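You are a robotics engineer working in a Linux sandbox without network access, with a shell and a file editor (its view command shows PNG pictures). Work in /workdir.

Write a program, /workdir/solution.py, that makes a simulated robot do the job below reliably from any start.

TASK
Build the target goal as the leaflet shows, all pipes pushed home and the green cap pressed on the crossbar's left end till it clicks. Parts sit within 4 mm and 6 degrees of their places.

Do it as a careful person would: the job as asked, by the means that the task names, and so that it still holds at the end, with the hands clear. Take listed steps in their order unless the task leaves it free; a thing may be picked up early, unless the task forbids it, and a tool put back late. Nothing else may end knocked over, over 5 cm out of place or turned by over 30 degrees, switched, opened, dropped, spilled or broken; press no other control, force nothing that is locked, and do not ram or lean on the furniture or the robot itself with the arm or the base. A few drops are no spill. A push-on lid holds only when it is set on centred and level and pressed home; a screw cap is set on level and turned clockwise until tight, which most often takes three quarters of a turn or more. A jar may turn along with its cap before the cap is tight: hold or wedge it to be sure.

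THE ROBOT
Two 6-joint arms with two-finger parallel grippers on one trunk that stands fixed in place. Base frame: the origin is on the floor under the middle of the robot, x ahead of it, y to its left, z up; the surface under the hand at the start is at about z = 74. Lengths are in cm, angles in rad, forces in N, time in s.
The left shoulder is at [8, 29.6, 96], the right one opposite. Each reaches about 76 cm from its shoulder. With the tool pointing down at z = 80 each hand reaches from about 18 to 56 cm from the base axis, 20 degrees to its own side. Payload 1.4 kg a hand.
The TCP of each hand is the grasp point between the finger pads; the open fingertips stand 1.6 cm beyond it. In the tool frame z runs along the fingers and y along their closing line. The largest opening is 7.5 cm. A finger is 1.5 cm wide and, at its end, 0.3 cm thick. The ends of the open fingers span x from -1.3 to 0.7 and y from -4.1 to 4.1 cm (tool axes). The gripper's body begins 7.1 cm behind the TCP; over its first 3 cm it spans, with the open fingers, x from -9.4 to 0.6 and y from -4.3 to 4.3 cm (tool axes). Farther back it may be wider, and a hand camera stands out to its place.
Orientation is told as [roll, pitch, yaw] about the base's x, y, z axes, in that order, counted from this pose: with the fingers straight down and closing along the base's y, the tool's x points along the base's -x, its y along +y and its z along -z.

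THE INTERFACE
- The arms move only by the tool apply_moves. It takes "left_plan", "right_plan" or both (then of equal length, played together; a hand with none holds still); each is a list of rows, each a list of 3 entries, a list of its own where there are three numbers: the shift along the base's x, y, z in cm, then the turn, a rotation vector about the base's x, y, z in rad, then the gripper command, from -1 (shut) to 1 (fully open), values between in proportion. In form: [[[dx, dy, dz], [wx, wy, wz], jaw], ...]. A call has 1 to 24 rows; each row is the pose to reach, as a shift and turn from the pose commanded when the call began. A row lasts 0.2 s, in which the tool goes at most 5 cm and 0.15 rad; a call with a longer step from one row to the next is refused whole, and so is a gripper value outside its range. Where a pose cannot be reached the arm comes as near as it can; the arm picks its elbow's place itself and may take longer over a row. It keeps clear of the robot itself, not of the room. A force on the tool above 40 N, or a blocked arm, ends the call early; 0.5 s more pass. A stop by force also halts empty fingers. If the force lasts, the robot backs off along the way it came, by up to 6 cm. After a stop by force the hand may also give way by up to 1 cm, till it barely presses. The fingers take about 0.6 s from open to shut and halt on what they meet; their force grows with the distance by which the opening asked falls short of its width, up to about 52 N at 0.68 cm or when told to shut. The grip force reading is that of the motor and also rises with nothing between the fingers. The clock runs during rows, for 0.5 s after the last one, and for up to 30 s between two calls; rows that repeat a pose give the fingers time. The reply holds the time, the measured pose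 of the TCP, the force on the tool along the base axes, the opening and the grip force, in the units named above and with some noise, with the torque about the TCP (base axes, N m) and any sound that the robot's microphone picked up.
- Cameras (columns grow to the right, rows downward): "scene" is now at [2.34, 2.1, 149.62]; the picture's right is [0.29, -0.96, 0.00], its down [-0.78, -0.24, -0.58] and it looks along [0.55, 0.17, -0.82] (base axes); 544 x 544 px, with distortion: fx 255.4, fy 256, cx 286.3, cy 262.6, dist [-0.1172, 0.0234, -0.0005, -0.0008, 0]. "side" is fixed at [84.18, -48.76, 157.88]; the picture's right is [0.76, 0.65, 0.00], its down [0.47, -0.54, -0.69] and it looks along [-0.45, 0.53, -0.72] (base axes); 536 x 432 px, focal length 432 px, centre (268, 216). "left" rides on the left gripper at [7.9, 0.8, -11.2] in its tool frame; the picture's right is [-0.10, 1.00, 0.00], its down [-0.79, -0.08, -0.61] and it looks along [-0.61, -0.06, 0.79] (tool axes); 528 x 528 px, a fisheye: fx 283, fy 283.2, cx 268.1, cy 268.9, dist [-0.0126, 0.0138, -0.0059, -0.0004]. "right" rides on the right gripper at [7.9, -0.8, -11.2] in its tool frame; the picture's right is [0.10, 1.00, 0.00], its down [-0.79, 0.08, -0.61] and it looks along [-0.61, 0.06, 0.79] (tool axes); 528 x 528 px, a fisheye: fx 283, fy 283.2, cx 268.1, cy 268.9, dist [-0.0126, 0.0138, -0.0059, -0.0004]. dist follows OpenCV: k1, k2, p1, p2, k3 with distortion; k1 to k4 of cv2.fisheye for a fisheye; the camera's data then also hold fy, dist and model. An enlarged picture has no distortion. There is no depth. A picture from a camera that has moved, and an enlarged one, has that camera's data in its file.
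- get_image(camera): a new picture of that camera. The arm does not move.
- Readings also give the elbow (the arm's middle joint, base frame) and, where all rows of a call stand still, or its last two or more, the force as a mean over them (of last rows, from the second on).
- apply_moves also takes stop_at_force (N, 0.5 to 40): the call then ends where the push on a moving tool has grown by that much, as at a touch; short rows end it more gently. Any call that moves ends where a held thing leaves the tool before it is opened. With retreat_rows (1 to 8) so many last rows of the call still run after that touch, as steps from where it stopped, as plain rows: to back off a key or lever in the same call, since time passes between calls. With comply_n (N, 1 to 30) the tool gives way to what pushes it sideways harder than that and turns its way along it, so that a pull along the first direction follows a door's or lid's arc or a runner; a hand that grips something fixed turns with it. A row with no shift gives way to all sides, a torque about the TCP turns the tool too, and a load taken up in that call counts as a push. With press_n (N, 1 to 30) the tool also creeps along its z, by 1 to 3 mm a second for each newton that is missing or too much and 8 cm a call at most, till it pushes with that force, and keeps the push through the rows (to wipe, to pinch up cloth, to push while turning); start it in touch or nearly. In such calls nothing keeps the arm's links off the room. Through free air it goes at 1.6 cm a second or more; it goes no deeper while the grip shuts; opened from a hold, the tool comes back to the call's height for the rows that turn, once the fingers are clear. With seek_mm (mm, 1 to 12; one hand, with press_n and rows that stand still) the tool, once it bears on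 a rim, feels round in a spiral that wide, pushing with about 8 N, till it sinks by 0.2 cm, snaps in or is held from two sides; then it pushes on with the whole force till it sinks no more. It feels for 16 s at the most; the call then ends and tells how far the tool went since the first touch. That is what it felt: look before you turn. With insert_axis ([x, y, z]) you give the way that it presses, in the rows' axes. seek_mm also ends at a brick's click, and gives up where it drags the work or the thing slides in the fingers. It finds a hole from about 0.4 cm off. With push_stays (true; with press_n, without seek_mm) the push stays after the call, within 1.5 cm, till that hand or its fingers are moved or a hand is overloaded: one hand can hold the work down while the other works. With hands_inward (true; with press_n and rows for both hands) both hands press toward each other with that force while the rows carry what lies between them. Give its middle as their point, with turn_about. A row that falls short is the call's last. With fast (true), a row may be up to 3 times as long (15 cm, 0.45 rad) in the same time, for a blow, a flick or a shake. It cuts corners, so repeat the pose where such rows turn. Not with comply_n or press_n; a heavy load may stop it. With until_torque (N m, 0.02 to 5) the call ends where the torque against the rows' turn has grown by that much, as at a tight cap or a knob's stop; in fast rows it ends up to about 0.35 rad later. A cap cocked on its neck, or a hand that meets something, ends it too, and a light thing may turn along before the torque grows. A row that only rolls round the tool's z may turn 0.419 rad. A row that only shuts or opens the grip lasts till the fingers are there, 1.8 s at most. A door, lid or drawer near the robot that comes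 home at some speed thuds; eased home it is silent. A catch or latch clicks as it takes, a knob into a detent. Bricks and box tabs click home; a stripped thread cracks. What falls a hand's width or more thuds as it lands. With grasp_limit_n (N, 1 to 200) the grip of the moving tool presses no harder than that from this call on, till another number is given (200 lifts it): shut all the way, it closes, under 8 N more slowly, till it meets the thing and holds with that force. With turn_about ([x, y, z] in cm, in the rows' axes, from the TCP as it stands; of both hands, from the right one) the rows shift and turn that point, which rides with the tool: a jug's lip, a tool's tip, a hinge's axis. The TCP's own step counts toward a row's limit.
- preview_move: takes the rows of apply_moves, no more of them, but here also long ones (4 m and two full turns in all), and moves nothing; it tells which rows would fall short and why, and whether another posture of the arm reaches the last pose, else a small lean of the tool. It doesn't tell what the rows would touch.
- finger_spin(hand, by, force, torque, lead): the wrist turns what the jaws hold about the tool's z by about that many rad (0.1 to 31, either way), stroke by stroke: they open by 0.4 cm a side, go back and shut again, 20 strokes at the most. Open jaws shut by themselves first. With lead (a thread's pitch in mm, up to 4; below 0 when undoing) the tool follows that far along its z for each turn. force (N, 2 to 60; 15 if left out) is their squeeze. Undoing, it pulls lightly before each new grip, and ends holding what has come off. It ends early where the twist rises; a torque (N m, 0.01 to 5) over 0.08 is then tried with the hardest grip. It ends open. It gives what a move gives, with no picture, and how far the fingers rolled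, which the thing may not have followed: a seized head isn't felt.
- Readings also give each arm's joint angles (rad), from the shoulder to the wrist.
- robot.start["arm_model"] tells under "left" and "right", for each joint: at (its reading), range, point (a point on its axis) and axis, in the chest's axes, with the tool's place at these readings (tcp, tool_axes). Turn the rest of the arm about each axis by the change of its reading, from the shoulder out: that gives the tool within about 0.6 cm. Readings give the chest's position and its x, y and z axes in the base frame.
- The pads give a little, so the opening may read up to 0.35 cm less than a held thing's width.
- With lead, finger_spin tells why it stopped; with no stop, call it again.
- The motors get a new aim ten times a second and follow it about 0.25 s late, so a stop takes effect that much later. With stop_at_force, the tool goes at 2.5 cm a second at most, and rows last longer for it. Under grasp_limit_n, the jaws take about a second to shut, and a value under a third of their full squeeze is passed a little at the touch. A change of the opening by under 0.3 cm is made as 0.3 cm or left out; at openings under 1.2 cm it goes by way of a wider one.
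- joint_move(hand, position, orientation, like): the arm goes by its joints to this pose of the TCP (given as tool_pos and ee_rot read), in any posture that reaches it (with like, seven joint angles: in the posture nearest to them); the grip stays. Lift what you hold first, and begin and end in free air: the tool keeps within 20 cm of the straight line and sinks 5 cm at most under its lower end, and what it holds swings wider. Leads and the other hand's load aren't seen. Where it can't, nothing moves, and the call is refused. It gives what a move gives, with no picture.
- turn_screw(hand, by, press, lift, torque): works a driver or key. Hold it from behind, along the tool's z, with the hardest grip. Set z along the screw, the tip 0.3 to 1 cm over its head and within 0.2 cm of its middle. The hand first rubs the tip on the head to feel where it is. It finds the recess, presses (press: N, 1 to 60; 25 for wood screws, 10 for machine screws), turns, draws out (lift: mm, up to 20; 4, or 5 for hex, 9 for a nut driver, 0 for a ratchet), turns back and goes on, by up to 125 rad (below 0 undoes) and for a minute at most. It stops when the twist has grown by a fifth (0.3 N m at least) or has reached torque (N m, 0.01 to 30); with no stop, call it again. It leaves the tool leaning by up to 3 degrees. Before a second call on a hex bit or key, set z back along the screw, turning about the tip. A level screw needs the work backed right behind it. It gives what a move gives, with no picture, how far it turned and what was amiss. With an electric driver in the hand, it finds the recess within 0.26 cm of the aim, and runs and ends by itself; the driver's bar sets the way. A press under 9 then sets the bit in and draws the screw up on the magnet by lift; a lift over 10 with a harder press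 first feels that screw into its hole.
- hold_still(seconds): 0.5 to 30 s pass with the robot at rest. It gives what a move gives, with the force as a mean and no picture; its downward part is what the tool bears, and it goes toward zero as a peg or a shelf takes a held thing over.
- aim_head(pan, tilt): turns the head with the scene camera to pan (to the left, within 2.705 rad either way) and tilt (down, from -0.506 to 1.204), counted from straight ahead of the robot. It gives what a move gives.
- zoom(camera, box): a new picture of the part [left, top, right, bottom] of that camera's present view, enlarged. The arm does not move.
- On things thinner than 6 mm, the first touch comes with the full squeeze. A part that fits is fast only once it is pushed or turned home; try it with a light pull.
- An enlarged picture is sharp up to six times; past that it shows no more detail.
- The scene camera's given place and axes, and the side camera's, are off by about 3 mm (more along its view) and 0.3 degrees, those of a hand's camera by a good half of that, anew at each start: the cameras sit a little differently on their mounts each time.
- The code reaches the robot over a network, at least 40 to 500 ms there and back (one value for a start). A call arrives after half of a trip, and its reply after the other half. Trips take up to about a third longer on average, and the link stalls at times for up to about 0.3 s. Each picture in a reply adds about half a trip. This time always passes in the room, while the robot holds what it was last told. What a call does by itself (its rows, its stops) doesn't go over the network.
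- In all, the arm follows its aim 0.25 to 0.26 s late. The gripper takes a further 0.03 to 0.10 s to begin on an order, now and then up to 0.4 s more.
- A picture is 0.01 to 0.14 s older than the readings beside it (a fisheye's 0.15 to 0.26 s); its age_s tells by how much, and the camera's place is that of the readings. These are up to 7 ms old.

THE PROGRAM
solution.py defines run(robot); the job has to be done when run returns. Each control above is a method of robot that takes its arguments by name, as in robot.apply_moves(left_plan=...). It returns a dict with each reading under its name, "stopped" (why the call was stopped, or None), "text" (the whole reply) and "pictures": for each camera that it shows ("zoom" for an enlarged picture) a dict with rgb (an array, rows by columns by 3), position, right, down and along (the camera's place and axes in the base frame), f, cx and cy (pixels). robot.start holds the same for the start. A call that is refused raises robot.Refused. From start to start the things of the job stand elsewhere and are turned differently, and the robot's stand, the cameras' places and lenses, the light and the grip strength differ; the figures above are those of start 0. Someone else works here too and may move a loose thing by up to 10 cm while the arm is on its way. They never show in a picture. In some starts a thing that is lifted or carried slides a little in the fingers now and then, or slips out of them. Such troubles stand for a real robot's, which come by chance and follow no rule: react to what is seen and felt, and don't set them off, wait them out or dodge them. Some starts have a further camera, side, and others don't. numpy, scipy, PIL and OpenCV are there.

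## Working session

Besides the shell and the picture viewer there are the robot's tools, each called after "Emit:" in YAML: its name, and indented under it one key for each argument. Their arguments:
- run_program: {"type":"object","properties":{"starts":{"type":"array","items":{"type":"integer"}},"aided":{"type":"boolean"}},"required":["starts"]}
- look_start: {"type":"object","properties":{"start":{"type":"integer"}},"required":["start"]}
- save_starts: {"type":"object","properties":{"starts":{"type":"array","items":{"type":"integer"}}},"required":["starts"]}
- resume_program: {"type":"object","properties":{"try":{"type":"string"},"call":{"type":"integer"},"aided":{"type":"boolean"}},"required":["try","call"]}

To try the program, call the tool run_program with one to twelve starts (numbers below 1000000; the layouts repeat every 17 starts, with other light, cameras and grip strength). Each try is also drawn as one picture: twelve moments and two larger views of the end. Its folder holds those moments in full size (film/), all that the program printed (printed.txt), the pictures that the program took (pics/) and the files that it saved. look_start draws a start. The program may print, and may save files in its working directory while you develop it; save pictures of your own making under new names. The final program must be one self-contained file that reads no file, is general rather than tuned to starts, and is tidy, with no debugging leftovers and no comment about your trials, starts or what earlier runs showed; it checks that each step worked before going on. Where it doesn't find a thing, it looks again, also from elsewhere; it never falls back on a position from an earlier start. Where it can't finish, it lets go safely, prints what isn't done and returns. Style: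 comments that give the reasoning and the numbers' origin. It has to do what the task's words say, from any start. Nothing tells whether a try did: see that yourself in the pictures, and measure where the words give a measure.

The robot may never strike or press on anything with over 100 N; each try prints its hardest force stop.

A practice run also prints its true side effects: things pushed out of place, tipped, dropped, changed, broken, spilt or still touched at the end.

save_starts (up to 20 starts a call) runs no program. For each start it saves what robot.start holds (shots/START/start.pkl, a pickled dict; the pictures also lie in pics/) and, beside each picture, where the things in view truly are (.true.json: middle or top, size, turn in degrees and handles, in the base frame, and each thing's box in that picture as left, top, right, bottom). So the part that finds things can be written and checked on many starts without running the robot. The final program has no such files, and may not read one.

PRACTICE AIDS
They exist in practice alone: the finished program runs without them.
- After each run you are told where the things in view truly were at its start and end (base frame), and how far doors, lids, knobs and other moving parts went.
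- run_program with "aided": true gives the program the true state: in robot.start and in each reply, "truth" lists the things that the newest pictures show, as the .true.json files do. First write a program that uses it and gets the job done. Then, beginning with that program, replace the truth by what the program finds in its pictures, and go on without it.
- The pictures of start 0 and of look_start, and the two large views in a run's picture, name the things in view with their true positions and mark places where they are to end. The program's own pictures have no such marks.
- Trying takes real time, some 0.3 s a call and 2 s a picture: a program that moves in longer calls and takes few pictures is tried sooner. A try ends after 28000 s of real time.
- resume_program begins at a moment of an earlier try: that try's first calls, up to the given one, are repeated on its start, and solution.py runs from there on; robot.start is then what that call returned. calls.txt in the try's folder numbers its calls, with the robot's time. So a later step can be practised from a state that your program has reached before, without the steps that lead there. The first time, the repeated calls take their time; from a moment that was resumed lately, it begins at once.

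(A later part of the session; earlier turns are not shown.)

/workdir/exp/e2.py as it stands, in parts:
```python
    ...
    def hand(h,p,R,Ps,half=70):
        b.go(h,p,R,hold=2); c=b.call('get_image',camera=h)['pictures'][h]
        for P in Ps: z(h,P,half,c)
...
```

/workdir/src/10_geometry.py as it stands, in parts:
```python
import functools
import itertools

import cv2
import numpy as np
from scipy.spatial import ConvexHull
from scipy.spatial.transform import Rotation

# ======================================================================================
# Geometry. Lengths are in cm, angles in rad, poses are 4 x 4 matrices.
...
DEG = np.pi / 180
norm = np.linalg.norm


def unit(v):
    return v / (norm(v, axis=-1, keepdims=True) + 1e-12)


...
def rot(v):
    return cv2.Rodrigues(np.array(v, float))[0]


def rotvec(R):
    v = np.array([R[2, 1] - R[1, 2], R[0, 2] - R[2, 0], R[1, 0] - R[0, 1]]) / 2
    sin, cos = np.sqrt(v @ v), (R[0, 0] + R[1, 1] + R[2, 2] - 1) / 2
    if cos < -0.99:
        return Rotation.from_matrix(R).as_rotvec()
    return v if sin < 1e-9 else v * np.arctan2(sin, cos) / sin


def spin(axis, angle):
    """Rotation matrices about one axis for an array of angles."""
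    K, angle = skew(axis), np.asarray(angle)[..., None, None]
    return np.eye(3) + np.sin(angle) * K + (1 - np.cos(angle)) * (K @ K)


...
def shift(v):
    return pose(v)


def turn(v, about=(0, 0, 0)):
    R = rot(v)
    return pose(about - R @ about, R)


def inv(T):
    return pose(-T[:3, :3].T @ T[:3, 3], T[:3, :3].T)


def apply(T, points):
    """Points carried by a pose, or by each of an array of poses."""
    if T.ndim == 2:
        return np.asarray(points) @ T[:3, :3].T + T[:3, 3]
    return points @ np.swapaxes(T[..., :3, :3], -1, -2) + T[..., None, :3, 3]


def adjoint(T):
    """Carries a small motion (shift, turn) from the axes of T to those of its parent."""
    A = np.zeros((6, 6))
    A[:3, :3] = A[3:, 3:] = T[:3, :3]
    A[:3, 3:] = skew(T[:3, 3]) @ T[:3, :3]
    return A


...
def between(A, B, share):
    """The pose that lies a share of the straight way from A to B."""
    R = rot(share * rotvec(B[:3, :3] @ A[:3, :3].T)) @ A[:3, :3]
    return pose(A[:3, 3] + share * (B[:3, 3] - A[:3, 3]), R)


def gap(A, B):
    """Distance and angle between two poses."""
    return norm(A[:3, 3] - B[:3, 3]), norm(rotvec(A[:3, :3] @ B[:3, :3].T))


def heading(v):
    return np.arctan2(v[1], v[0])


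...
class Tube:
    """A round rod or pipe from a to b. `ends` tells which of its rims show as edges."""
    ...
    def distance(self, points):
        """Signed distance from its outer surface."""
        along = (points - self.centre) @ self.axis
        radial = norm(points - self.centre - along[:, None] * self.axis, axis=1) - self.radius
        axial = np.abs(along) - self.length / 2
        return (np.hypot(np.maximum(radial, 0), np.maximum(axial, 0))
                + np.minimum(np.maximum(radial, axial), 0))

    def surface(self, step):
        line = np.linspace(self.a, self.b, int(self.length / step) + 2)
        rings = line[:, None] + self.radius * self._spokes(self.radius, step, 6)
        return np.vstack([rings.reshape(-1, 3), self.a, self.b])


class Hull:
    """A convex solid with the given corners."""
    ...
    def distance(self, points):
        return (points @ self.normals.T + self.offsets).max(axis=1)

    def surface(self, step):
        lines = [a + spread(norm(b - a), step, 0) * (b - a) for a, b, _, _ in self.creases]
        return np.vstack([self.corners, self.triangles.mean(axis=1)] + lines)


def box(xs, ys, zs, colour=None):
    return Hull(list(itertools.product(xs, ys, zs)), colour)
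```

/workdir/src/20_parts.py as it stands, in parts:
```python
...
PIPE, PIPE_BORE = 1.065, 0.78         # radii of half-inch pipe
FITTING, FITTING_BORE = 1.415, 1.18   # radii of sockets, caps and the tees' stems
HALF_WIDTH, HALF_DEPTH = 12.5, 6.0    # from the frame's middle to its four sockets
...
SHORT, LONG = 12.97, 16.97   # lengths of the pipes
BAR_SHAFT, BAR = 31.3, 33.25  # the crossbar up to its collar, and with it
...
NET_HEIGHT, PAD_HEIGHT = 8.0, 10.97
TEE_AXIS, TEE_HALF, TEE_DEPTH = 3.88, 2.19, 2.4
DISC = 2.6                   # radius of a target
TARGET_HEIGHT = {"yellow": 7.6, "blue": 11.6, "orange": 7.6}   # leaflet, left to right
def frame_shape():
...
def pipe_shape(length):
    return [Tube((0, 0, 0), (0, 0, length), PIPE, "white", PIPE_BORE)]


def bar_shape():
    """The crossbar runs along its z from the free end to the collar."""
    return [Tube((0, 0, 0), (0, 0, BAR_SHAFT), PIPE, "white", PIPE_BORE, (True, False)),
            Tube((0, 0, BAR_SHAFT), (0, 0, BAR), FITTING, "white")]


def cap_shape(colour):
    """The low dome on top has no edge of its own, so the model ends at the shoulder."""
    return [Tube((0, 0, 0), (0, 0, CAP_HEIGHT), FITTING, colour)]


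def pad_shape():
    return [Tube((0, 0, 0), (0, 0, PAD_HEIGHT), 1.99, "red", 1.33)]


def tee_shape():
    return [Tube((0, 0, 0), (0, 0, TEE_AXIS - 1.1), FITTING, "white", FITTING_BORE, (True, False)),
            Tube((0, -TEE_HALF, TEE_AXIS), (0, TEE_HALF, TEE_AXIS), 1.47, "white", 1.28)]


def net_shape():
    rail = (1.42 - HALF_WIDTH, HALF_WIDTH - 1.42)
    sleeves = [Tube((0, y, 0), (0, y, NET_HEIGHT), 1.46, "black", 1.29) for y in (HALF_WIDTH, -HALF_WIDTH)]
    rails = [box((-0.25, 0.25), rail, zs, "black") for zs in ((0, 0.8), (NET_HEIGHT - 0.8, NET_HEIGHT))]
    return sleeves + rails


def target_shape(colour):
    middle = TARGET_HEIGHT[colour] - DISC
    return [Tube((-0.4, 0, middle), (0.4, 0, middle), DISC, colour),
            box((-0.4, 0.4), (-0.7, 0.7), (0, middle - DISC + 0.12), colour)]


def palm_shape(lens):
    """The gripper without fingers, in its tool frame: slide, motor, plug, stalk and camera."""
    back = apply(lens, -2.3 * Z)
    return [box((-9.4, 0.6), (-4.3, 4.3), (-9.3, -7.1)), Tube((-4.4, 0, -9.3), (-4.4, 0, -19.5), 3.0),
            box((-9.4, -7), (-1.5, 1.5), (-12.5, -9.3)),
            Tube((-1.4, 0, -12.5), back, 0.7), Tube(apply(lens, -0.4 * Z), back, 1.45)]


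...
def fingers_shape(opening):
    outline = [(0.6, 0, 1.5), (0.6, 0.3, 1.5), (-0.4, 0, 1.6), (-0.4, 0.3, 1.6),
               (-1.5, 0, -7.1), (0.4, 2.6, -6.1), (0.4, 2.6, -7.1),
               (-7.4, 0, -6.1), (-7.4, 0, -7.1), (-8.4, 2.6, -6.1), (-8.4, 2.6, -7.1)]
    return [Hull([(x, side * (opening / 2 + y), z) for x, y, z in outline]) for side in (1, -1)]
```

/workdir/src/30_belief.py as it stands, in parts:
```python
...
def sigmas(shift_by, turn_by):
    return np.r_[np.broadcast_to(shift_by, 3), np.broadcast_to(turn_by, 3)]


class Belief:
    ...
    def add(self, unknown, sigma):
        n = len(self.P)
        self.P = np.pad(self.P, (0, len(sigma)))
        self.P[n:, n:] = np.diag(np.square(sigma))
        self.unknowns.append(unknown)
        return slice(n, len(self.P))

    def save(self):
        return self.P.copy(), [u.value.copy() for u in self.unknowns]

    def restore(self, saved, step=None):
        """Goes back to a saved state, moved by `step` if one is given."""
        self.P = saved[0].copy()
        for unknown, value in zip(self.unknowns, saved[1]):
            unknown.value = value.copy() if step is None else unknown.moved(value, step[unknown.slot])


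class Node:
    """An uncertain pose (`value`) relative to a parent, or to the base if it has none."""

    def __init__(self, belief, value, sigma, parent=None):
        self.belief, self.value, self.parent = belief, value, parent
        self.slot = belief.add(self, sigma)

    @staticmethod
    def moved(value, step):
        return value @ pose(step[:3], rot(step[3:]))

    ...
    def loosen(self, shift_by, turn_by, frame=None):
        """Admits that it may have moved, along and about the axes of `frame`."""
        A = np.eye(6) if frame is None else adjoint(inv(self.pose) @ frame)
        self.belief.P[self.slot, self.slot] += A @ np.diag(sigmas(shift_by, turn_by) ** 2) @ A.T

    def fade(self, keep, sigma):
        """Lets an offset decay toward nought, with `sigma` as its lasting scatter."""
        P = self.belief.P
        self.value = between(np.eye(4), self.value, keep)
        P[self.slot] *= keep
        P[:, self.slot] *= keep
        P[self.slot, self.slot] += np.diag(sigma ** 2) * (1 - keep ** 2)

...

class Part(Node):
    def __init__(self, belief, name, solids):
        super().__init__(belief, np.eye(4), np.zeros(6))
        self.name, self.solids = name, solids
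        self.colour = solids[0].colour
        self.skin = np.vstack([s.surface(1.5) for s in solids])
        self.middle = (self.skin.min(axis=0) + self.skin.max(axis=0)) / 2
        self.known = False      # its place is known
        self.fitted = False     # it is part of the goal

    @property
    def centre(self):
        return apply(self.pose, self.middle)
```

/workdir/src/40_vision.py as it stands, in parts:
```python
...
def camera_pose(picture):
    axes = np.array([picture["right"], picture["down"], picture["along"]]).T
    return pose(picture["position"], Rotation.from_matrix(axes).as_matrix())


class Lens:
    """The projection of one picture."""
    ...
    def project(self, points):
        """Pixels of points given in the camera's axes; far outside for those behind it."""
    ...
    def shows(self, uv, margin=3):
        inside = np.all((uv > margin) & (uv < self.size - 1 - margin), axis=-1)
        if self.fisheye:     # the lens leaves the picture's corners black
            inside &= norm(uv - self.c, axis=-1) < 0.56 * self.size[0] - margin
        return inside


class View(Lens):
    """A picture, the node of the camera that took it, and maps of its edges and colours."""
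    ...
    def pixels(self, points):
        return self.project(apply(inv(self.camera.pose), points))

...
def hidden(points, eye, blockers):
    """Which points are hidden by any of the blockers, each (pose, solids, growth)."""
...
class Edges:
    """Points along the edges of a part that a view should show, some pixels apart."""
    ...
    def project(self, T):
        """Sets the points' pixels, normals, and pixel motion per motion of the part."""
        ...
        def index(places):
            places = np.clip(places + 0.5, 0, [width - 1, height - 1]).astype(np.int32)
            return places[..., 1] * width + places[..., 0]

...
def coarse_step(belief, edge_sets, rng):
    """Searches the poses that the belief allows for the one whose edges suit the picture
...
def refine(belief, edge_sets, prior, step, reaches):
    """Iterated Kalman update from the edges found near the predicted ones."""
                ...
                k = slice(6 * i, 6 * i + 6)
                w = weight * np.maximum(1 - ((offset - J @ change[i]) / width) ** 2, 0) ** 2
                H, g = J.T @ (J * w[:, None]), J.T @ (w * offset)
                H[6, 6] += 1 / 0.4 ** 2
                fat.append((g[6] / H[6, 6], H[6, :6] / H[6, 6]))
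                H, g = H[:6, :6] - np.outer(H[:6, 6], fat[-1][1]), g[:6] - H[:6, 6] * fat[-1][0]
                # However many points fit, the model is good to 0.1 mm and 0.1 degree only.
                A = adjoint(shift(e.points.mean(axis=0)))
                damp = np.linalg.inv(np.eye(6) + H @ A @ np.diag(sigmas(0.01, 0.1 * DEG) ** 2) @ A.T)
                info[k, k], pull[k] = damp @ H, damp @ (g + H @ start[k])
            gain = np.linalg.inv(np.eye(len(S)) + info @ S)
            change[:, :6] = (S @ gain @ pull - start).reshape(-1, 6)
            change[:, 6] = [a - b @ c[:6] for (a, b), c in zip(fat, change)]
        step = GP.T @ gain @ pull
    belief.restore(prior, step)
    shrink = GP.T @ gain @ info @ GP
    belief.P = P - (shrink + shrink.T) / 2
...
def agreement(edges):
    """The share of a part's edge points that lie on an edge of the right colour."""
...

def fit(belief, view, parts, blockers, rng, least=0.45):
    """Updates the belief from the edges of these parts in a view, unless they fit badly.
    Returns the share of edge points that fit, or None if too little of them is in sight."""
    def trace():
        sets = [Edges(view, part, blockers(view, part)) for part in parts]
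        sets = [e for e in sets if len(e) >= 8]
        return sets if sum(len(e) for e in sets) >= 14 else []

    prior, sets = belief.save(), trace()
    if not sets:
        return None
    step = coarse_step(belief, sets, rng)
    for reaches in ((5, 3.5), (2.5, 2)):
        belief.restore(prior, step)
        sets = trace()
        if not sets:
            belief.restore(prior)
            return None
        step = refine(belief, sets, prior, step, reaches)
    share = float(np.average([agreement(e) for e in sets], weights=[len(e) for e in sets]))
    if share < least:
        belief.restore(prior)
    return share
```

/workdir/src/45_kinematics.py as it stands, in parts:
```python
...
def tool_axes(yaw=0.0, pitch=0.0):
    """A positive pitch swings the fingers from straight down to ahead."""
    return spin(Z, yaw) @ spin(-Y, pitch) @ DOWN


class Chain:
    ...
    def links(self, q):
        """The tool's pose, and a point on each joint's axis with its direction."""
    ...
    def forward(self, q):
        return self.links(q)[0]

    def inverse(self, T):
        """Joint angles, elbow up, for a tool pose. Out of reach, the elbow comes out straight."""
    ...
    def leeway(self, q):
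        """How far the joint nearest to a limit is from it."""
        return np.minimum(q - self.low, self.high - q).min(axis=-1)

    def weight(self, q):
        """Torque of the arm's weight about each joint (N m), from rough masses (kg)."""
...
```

View /workdir/tmp/a.png

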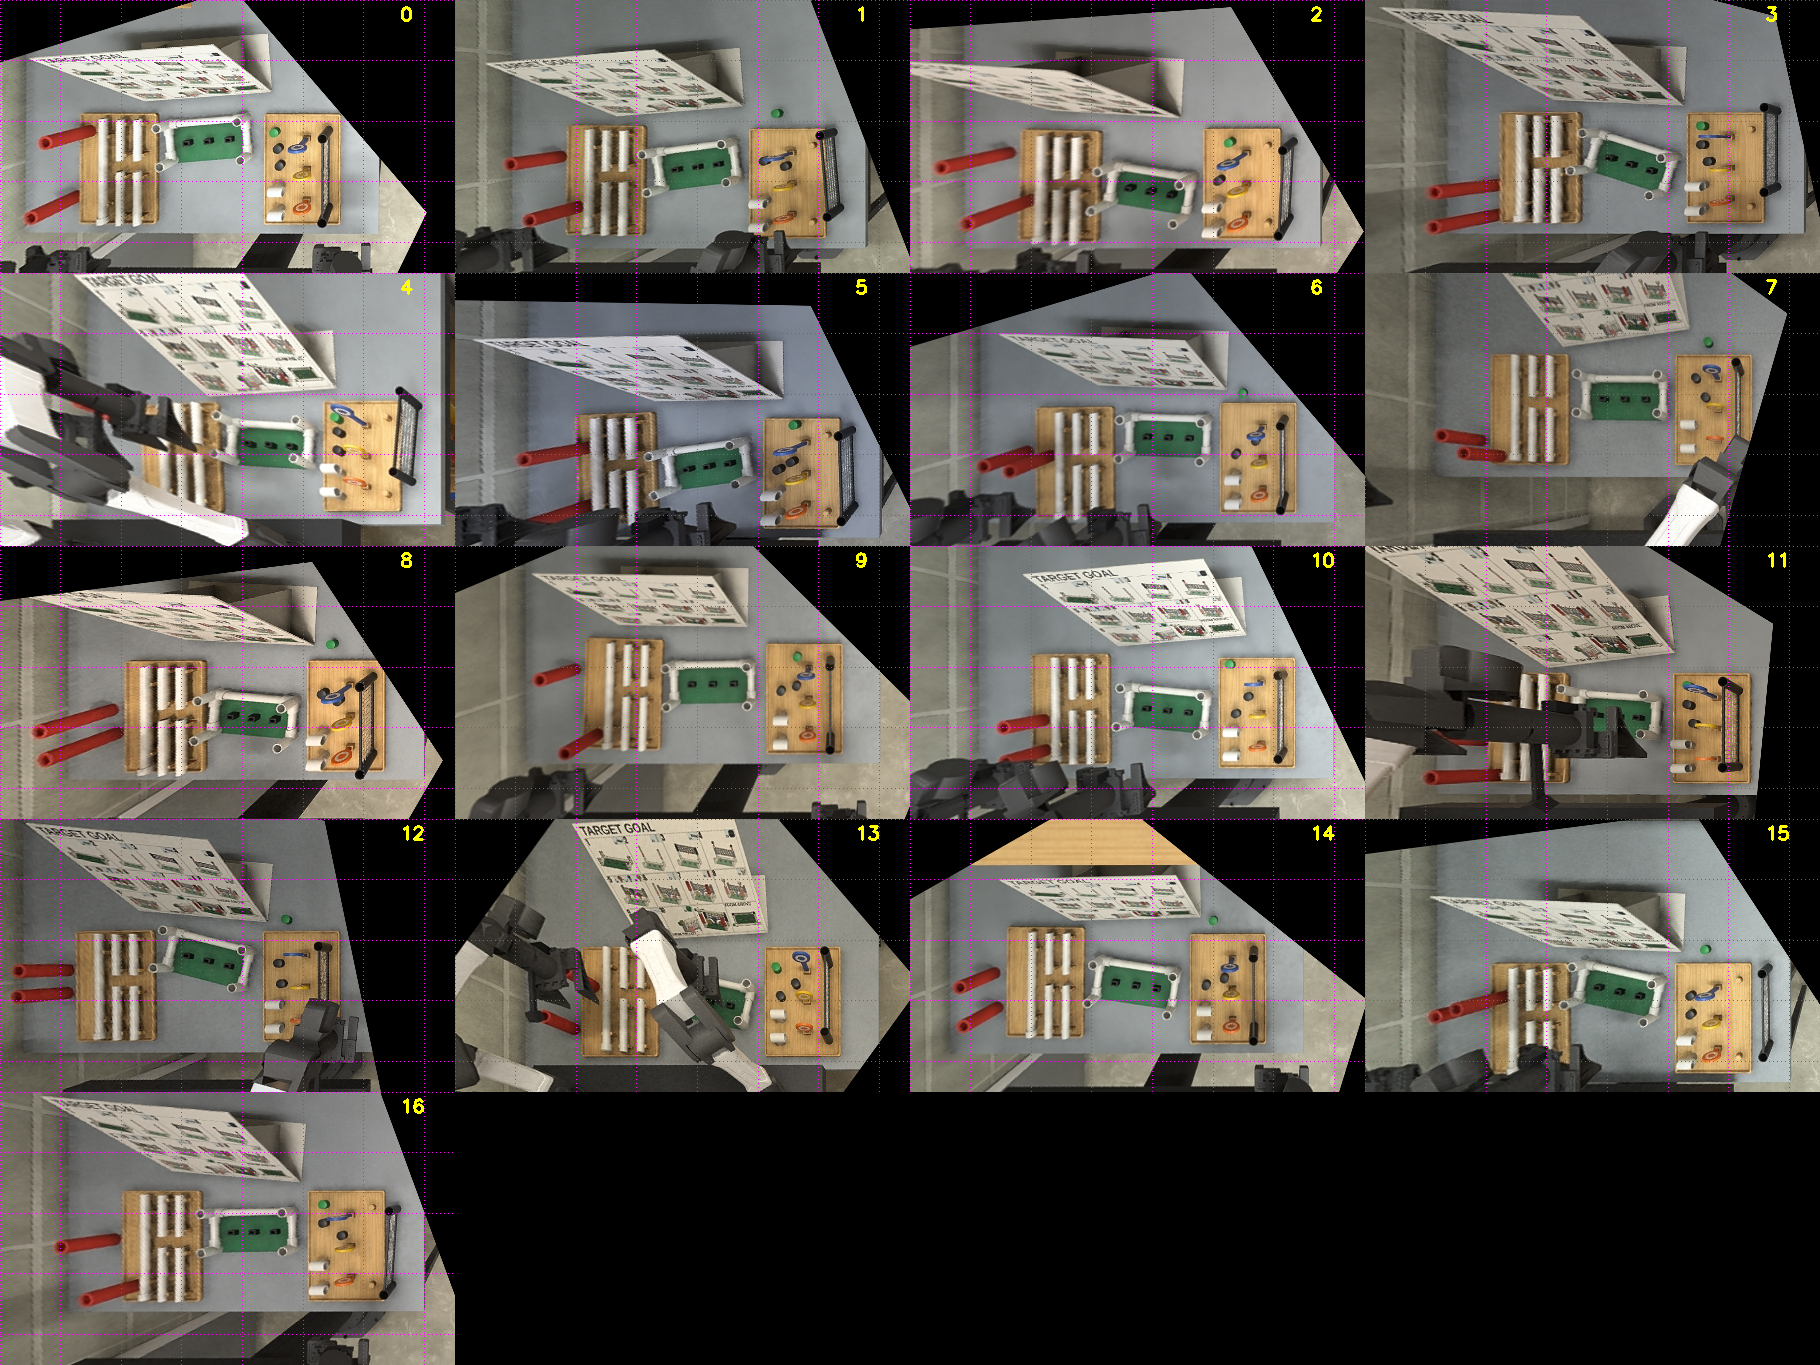

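```bash
cd /workdir && python3 - <<'EOF'
s=open('src/10_geometry.py').read()
s=s.replace('''import functools
import itertools

import cv2
import numpy as np
from scipy.spatial import ConvexHull
''','''import functools
import itertools
from collections import namedtuple

import cv2
import numpy as np
from scipy.sparse.csgraph import dijkstra
from scipy.spatial import ConvexHull
''')
s=s.replace('''def inv(T):
    return pose(-T[:3, :3].T @ T[:3, 3], T[:3, :3].T)


''','')
s=s.replace("norm = np.linalg.norm\n","norm, inv = np.linalg.norm, np.linalg.inv\n")
s=s.rstrip()+'''


def skin_of(solids, step):
    return np.vstack([solid.surface(step) for solid in solids])


def distance_to(solids, points):
    flat = points.reshape(-1, 3)
    return np.min([solid.distance(flat) for solid in solids], axis=0).reshape(points.shape[:-1])


'''
open('src/10_geometry.py','w').write(s)

s=open('src/20_parts.py').read()
i=s.index('def palm_shape')
s=s[:i]+'''def leaflet_shape():
    """An A3 sheet that leans back by 30 degrees."""
    sheet = box((0, 0.2), (-21, 21), (0, 29.7)).corners
    return [Hull(apply(turn(Y * 30 * DEG), sheet), "white")]


'''+s[i:]
s+='''# The tool's pose in a part's frame, the part's width there, and how little it is liked.
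Grasp = namedtuple("Grasp", "tool width cost")
# What like parts share: their solids, the turns that leave them looking the same, their
# grasps, the ways that they can rest (first as they are laid out) and the squeeze in N.
Kind = namedtuple("Kind", "solids twins grasps rests squeeze")

UPRIGHT, LYING, SIDEWAYS, UPSIDE_DOWN = (turn(v * np.pi) for v in (0 * Z, Y / 2, X / 2, Y))
ROUND = pose(R=spin(Z, np.arange(0, 360, 15) * DEG))
TWO_WAYS = ROUND[::12]


def grasps(width, heights, pitches, yaws=(0,), bite=0.0, cost=0.0):
    """Grasps on a part's z axis, which passes `bite` beyond the TCP."""
    return [Grasp(pose(Z * height, tool_axes(yaw * DEG, pitch * DEG)) @ shift((0.2, 0, -bite)),
                  width, cost + (pitch / 120) ** 2)
            for height, pitch, yaw in itertools.product(heights, pitches, yaws)]


def either_end(length):
    return np.concatenate([ROUND, ROUND @ turn(Y * np.pi, Z * length / 2)])


def pipe_kind(length):
    heights = np.linspace(length / 2, length - 1.7, 3)
    return Kind(pipe_shape(length), either_end(length),
                grasps(2 * PIPE, heights, range(-90, 91, 15)), [LYING, UPRIGHT], 200)


def cap_kind(colour):
    held = grasps(2 * FITTING, [1.25], range(-60, 61, 15), bite=0.75)
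    from_below = grasps(2 * FITTING, [1.0], range(90, 271, 30), bite=0.9, cost=1)
    return Kind(cap_shape(colour), ROUND, held + from_below, [UPRIGHT, LYING, UPSIDE_DOWN], 200)


def target_kind(colour):
    middle = TARGET_HEIGHT[colour] - DISC
    by_rim = grasps(2 * DISC, [middle], range(-15, 61, 15))
    by_faces = grasps(0.8, [middle + 1], range(-75, 76, 25), cost=0.2)
    from_flat = grasps(2 * DISC, [middle], (-90, -60, 75, 90, 120), bite=1.3, cost=1)
    return Kind(target_shape(colour), TWO_WAYS, by_rim + by_faces + from_flat, [UPRIGHT, LYING], 200)


def tee_kind():
    by_ends = grasps(2 * TEE_HALF, [TEE_AXIS], range(-90, 121, 15), bite=-0.1)
    across = grasps(2.94, [TEE_AXIS], range(-90, 91, 15), [90])
    by_stem = grasps(2 * FITTING, [1.3], (60, 90, 120, 150), range(0, 180, 30), bite=0.8, cost=1)
    return Kind(tee_shape(), TWO_WAYS, by_ends + across + by_stem, [UPRIGHT, LYING, SIDEWAYS], 200)


def net_kind():
    on_sleeve = grasps(2.92, (4.0, 6.0), range(15, 91, 15), range(30, 151, 15), bite=0.3)
    held = [g._replace(tool=shift(-HALF_WIDTH * Y) @ g.tool) for g in on_sleeve]
    return Kind(net_shape(), TWO_WAYS, held, [UPRIGHT, LYING], 200)


def kit():
    """The names and kinds of all things, the big and plain ones first."""
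    bar = Kind(bar_shape(), ROUND,
               grasps(2 * FITTING, [BAR - 1.0], range(-90, 91, 15), bite=0.5)
               + grasps(2 * PIPE, (17, 20, 23), (-120, -105, -90, -60, -45, 45, 60, 75, 90, 105, 120)),
               [LYING], 200)
    pad = Kind(pad_shape(), either_end(PAD_HEIGHT),
               grasps(3.98, (5.5, 7.5, 9.5), range(-90, 91, 15)), [UPRIGHT, LYING], 15)
    return [("frame", Kind(frame_shape(), ROUND[:1], [], [UPRIGHT], 0)),
            ("leaflet", Kind(leaflet_shape(), ROUND[:1], [], [UPRIGHT], 0)),
            ("net", net_kind()), ("crossbar", bar),
            *[(colour + " target", target_kind(colour)) for colour in TARGET_HEIGHT],
            *[("pad", pad)] * 2, *[("long pipe", pipe_kind(LONG))] * 2,
            *[("short pipe", pipe_kind(SHORT))] * 2, *[("tee", tee_kind())] * 2,
            ("green cap", cap_kind("green")), *[("black cap", cap_kind("black"))] * 2]


'''
open('src/20_parts.py','w').write(s)

s=open('src/30_belief.py').read()
s=s.replace('''

class Node:''','''
    def observe(self, H, miss, sigma):
        """Takes in that H times the unknowns should change by `miss`, give or take `sigma`."""
        gain = self.P @ H.T @ inv(H @ self.P @ H.T + np.diag(np.square(sigma)))
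        self.restore(self.save(), gain @ miss)
        shrink = gain @ H @ self.P
        self.P -= (shrink + shrink.T) / 2


class Node:''')
i=s.index('class Part(Node)')
s=s[:i]+'''class Part(Node):
    def __init__(self, belief, name, kind):
        super().__init__(belief, np.eye(4), np.zeros(6))
        self.name, self.kind, self.solids = name, kind, kind.solids
        self.colour = kind.solids[0].colour
        self.round = len(kind.twins) > 2
        self.skin = skin_of(kind.solids, 1.5)
        self.middle = (self.skin.min(axis=0) + self.skin.max(axis=0)) / 2
        self.reach = norm(self.skin - self.middle, axis=1).max()
        self.known = False      # its place is known
        self.fitted = False     # it is part of the goal
        self.holder = None      # the arm that carries it

    @property
    def centre(self):
        return apply(self.pose, self.middle)

    def relabel(self, twin):
        """Counts its pose from another of the turns that look the same."""
        A, P = adjoint(inv(twin)), self.belief.P
        self.value = self.value @ twin
        P[self.slot] = A @ P[self.slot]
        P[:, self.slot] = P[:, self.slot] @ A.T

    def pin(self, points, other, direction, values, sigma):
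        """Takes in where some of its points lie along a direction of another node or the base."""
        frame = np.eye(4) if other is None else other.pose
        points = apply(inv(frame) @ self.pose, points)
        G = adjoint(inv(frame)) @ (self.motion() - (0 if other is None else other.motion()))
        H = np.c_[direction + 0 * points, np.cross(points, direction)] @ G
        self.belief.observe(H, values - points @ direction, np.full(len(points), sigma))


'''
open('src/30_belief.py','w').write(s)

s=open('src/40_vision.py').read()
i=s.index('def fit(')
s=s[:i]+'''def fit(belief, view, parts, blockers, rng, least=0.42):
    """Updates the belief from the edges of these parts in a view, leaving out those that fit
    badly. Returns for each part in sight the share of its edge points that fit."""
    def trace():
        sets = [Edges(view, part, blockers(view, part)) for part in parts]
        return [e for e in sets if len(e) >= 10]

    prior, shares = belief.save(), {}
    while sets := trace():
        step = coarse_step(belief, sets, rng)
        for reaches in ((5, 3.5), (2.5, 2)):
            belief.restore(prior, step)
            sets = trace() or sets
            step = refine(belief, sets, prior, step, reaches)
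        shares.update({e.part: agreement(e) for e in sets})
        parts = [e.part for e in sets if shares[e.part] >= least]
        if len(parts) == len(sets):
            break
        belief.restore(prior)
    return shares


'''
s=s.replace("np.linalg.inv(","inv(")
open('src/40_vision.py','w').write(s)
EOF
cat > src/50_arm.py <<'EOF'
# ======================================================================================
# The arms. Each joint is a soft spring with dry friction, so the program keeps its own
# account of the joint angles that it has commanded, and leads each joint by its friction.
# ======================================================================================

STIFFNESS = np.array([80, 80, 80, 10, 10, 10.0])     # N m per rad, from pushes on the table
FRICTION = np.array([0.008, 0.019, 0.0155, 0.017, 0.013, 0.013])   # rad that a joint trails
PLAY = np.array([0.145, 0.045, 0.01, 0.055, 0.075, 0.065]) * DEG   # between motor and link
LEVERS = np.array([45, 45, 35, 24, 20, 12.0])        # about how far a rad moves the hand
WANDER = sigmas(0.07, 0.12 * DEG)    # what the model of an arm's errors leaves unexplained
FULL_OPENING = 7.5


class Setback(Exception):
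    """A move or step did not work out; it may on another try."""


class Arm(Chain):
    """Where a hand truly is. `value` holds the arm's errors, which the filter learns: a small
    motion each of base and tool, and for each joint an offset, a gain, its sag and its play."""

    def __init__(self, belief, start, name):
        model = start["arm_model"][name]
        super().__init__(model, np.array(start["chest position"]))
        self.belief, self.name = belief, name
        self.command = self.motors = self.first = np.array(model["at"])[JOINTS]
        self.adrift = False              # a stop has changed the command to something unknown
        self.lag = np.array([-FRICTION, FRICTION])   # command less reading, going down and up
        self.slack = np.zeros(6)         # where each motor is in its play, from -1 to 1
        self.value = np.vstack([np.zeros((5, 6)), -PLAY])
        self.slot = belief.add(self, np.r_[sigmas(0.4, 0.012), sigmas(0.3, 0.02),
                                           np.repeat([0.03, 0.008, 0.004, 0.0005], 6)])
        self.hand = Node(belief, np.eye(4), WANDER, self)
        mount = inv(self.forward(self.motors)) @ camera_pose(start["pictures"][name])
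        self.camera = Node(belief, mount, sigmas(0.17, 0.17 * DEG), self.hand)
        self.palm = palm_shape(mount)
        self.palm_skin = skin_of(self.palm, 2.5)
        self.jaw = FULL_OPENING          # the opening asked for
        self.part, self.width = None, 0.0    # what it holds, and how wide that is
        self._pose = None, None
        self.read(start)

    @staticmethod
    def moved(value, step):
        return value + step.reshape(6, 6)

    def causes(self, q, slack):
        return np.array([np.ones(6), q - self.first, self.weight(q), slack])

    def read(self, reply):
        motors = np.array(reply[self.name + "_joint angles"])[JOINTS]
        change, self.motors = motors - self.motors, motors
        self.slack = np.clip(self.slack + change / PLAY, -1, 1)
        self.present_causes = self.causes(motors, self.slack)
        self.opening = reply[self.name + "_opening"]
        self.force = np.array(reply.get(self.name + "_mean force", reply[self.name + "_force"]))
        if change.any():
            self.hand.fade(np.exp(-0.04 - 2 * norm(change)), WANDER)

    @property
    def q(self):
        """The true angles of the links."""
        return self.motors + np.sum(self.present_causes * self.value[2:], axis=0)

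    def motors_for(self, q, slack):
        return q - np.sum(self.causes(q + self.motors - self.q, slack) * self.value[2:], axis=0)

    def _errors(self):
        base, tool = self.value[:2]
        return shift(base[:3]) @ turn(base[3:], self.base), pose(tool[:3], rot(tool[3:]))

    @property
    def pose(self):
        key = self.value.tobytes() + self.present_causes.tobytes()
        if self._pose[0] != key:
            base, tool = self._errors()
            self._pose = key, base @ self.forward(self.q) @ tool
        return self._pose[1]

    def tool_at(self, q):
        base, tool = self._errors()
        return base @ self.forward(q) @ tool @ self.hand.value

    def posture_for(self, T):
        base, tool = self._errors()
        return self.inverse(inv(base) @ T @ inv(tool @ self.hand.value))

    def twists(self, q, about):
        """Shift of a point of the hand, and its turn, per turn of each joint."""
        _, points, axes = self.links(q)
        return np.vstack([np.cross(axes, about - points).T, axes.T])

    def motion(self):
        G, twists = np.zeros((6, len(self.belief.P))), self.twists(self.q, np.zeros(3))
        G[:, self.slot] = np.hstack([adjoint(shift(self.base)), adjoint(self.pose),
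                                     *(twists * cause for cause in self.present_causes)])
        return G

    def bodies(self, q=None):
        """The gripper and the limbs, each as a pose and solids."""
        q = self.q if q is None else q
        limbs = [Tube(a - unit(b - a) * r * 0.8, b + unit(b - a) * r * 0.8, r) for a, b, r in self.limbs(q)]
        return [(self.tool_at(q), self.palm + fingers_shape(round(self.opening, 1))), (np.eye(4), limbs)]

    def lead(self, way):
        """What to add to the command of joints that go up (1), down (-1) or stay (0)."""
        return self.lag.mean(axis=0) + way * (self.lag[1] - self.lag[0]) / 2

    def strain(self, force, at):
        """What to add to the commands so that the hand pushes with this force at a point."""
        return force @ self.twists(self.q, at)[:3] / 100 / STIFFNESS


class Rig:
    """The robot: both arms, and the calls that move them."""

    def __init__(self, robot):
        self.robot, self.belief = robot, Belief()
        self.left, self.right = self.arms = [Arm(self.belief, robot.start, n) for n in ("left", "right")]
        self.sounds = []

    def other(self, arm):
        return self.right if arm is self.left else self.left

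    def read(self, reply):
        for arm in self.arms:
            arm.read(reply)
        self.sounds += [word for word in ("click", "thud") if word in reply["text"]]
        return reply

    def send(self, commands, **options):
        """Plays joint commands, equally many for each arm named, as rows of tool poses."""
        plans = {arm: np.vstack([arm.command, rows]) for arm, rows in commands.items()}
        steps = [[gap(A, B) for A, B in itertools.pairwise(arm.forward(rows))] for arm, rows in plans.items()]
        pieces = (np.array(steps) / (4.4, 0.13)).max(axis=(0, 2)).astype(int) + 1   # a row's limits
        for arm, rows in plans.items():
            plans[arm] = np.vstack([np.linspace(a, b, n + 1)[1:] for a, b, n in zip(rows, rows[1:], pieces)])
        for first in range(0, pieces.sum(), 24):
            arguments = {}
            for arm, rows in plans.items():
                start, rows = arm.forward(arm.command), rows[first:first + 24]
                arguments[arm.name + "_plan"] = [
                    [(T[:3, 3] - start[:3, 3]).tolist(), rotvec(T[:3, :3] @ start[:3, :3].T).tolist(),
                     float(2 * arm.jaw / FULL_OPENING - 1)] for T in arm.forward(rows)]
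                arm.command = rows[-1]
            reply = self.read(self.robot.apply_moves(**arguments, **options))
            if reply["stopped"] or "out of reach" in reply["text"]:
                for arm in plans:
                    arm.command, arm.adrift = arm.motors, True
                raise Setback(reply["stopped"] or "the arm fell short")

    def follow(self, arm, postures):
        """Moves through link postures, a row each, and leaves the joints without strain."""
        postures = np.atleast_2d(postures)
        steps = np.diff(np.vstack([arm.q, postures]), axis=0)
        ways = np.sign(steps) * (np.abs(steps) > 1e-4)
        before, slack, rows = arm.motors, arm.slack, [arm.motors + 0.7 * arm.lead(ways[0])]
        for q, way in zip(postures, ways):
            slack = np.where(way == 0, slack, way)
            motors = arm.motors_for(q, slack)
            rows.append(motors + arm.lead(way))
        self.send({arm: rows + [rows[-1], rows[-1], motors + arm.lead(0)]})
        # Friction changes with load and posture, so learn from where each joint came to rest.
        last_way, went = ways[-1], arm.motors - before
        steady = (last_way != 0) & np.all(ways[-3:] == last_way, axis=0)
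        short = np.clip(motors - arm.motors, -0.006, 0.006) * np.where(went == 0, 0.5, 0.7)
        for lag, way in zip(arm.lag, (-1, 1)):
            lag += short * (steady & (last_way == way))
            lag[:] = way * np.clip(way * lag, 0.4 * FRICTION, 1.7 * FRICTION)

    def glide(self, arm, goal, step=1.5):
        """Moves the tool along a straight line, by `step` a row."""
        start = arm.hand.pose
        length, angle = gap(start, goal)
        n = int(max(length / step, angle / 0.08)) + 1
        postures = arm.posture_for(np.array([between(start, goal, (k + 1) / n) for k in range(n)]))
        if arm.leeway(postures).min() < min(0, arm.leeway(arm.q)):
            raise Setback("a straight move is out of reach")
        self.follow(arm, postures)

    def grip(self, arm, opening, squeeze=200):
        arm.jaw = min(opening, FULL_OPENING)
        self.send({arm: [arm.motors + arm.lead(0)] * 5}, grasp_limit_n=squeeze)

    def resync(self, arm):
        """Makes the command known again after a stop: joint_move sets it outright."""
        T = arm.forward(arm.motors)
        angles = Rotation.from_matrix(T[:3, :3] @ DOWN).as_euler("xyz")
        like = np.insert(arm.motors, 2, 0)
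        command = arm.motors
        self.read(self.robot.joint_move(hand=arm.name, position=T[:3, 3].tolist(),
                                        orientation=angles.tolist(), like=like.tolist()))
        arm.command, arm.adrift = command, False


EOF
cat > src/60_room.py <<'EOF'
# ======================================================================================
# The room: where things are, as the cameras tell it.
# ======================================================================================


class Room(Rig):
    def __init__(self, robot):
        super().__init__(robot)
        pictures = robot.start["pictures"]
        self.rng = np.random.default_rng(0)
        self.head = Node(self.belief, camera_pose(pictures["scene"]), np.zeros(6))
        self.scene = Node(self.belief, np.eye(4), sigmas((0.3, 0.3, 0.5), 0.3 * DEG), self.head)
        self.cameras = {"scene": self.scene, "left": self.left.camera, "right": self.right.camera}
        self.lenses = {name: Lens(pictures[name]) for name in self.cameras}
        self.balances = {name: np.ones(3) for name in self.cameras}
        self.parts = [Part(self.belief, name, kind) for name, kind in kit()]
        self.frame, self.leaflet = self.parts[:2]
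        self.frame.fitted = True

    @property
    def known(self):
        return [part for part in self.parts if part.known]

    def blockers(self, camera):
        """All that can hide something from a camera: (owner, pose, solids, growth)."""
        result = [(part, part.pose, part.solids, 0.03) for part in self.known]
        for arm in self.arms:
            gripper, limbs = arm.bodies()
            result += [(arm, *gripper, 0.3), (arm, *limbs, 0.5)]
            if camera is arm.camera:     # a camera doesn't hide anything from itself
                result[-2] = arm, gripper[0], gripper[1][:3] + gripper[1][5:], 0.25
        return result

    def snap(self, name, points=None, margin=1.0):
        """A new view from a camera, enlarged to the points and so many cm around them."""
        camera, lens = self.cameras[name], self.lenses[name]
        half = np.inf
        if points is not None:
            local = apply(inv(camera.pose), points)
            uv = lens.project(local)
            inside = lens.shows(uv)
            if inside.any():
                low, high = uv[inside].min(axis=0), uv[inside].max(axis=0)
                half = (high - low).max() / 2 + margin * lens.f[0] / norm(local, axis=1).mean()
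        if half > 0.27 * lens.size[0]:
            picture = self.robot.get_image(camera=name)["pictures"][name]
        else:
            half = int(max(half, lens.size[0] / 12))     # sharp up to six times
            u, v = np.clip((low + high) / 2, half, lens.size - half).astype(int).tolist()
            picture = self.robot.zoom(camera=name, box=[u - half, v - half, u + half, v + half])["pictures"]["zoom"]
        if name == "scene":
            self.head.value = camera_pose(picture)
        return View(picture, camera, self.balances[name])

    def study(self, view, parts=None):
        """Fits known parts to a view; returns the share of edges that fit for each one in sight."""
        parts = [p for p in parts or self.known if view.shows(view.pixels(apply(p.pose, p.skin))).any()]
        return fit(self.belief, view, parts, lambda: self.blockers(view.camera), self.rng)

    def visible(self, camera, points, ignore=()):
        """Which points nothing hides from a camera."""
        return ~hidden(points, camera.pose[:3, 3], [b[1:] for b in self.blockers(camera) if b[0] not in ignore])

    def face(self, point):
        """Turns the head toward a point."""
        to = point - self.head.value[:3, 3]
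        tilt = np.clip(np.arctan2(-to[2], norm(to[:2])), 0, 1.2)
        self.read(self.robot.aim_head(pan=float(heading(point)), tilt=float(tilt)))
        self.scene.loosen(0.02, 0.03 * DEG)
        return self.snap("scene")


EOF
python3 - <<'EOF'
s=open('/workdir/src/40_vision.py').read()
s=s.replace('''        sets = [Edges(view, part, blockers(view, part)) for part in parts]
''','''        around = blockers()
        sets = [Edges(view, part, [b[1:] for b in around if b[0] is not part]) for part in parts]
''')
open('/workdir/src/40_vision.py','w').write(s)
EOF
python3 --version
```

```text
Python 3.13.15
```

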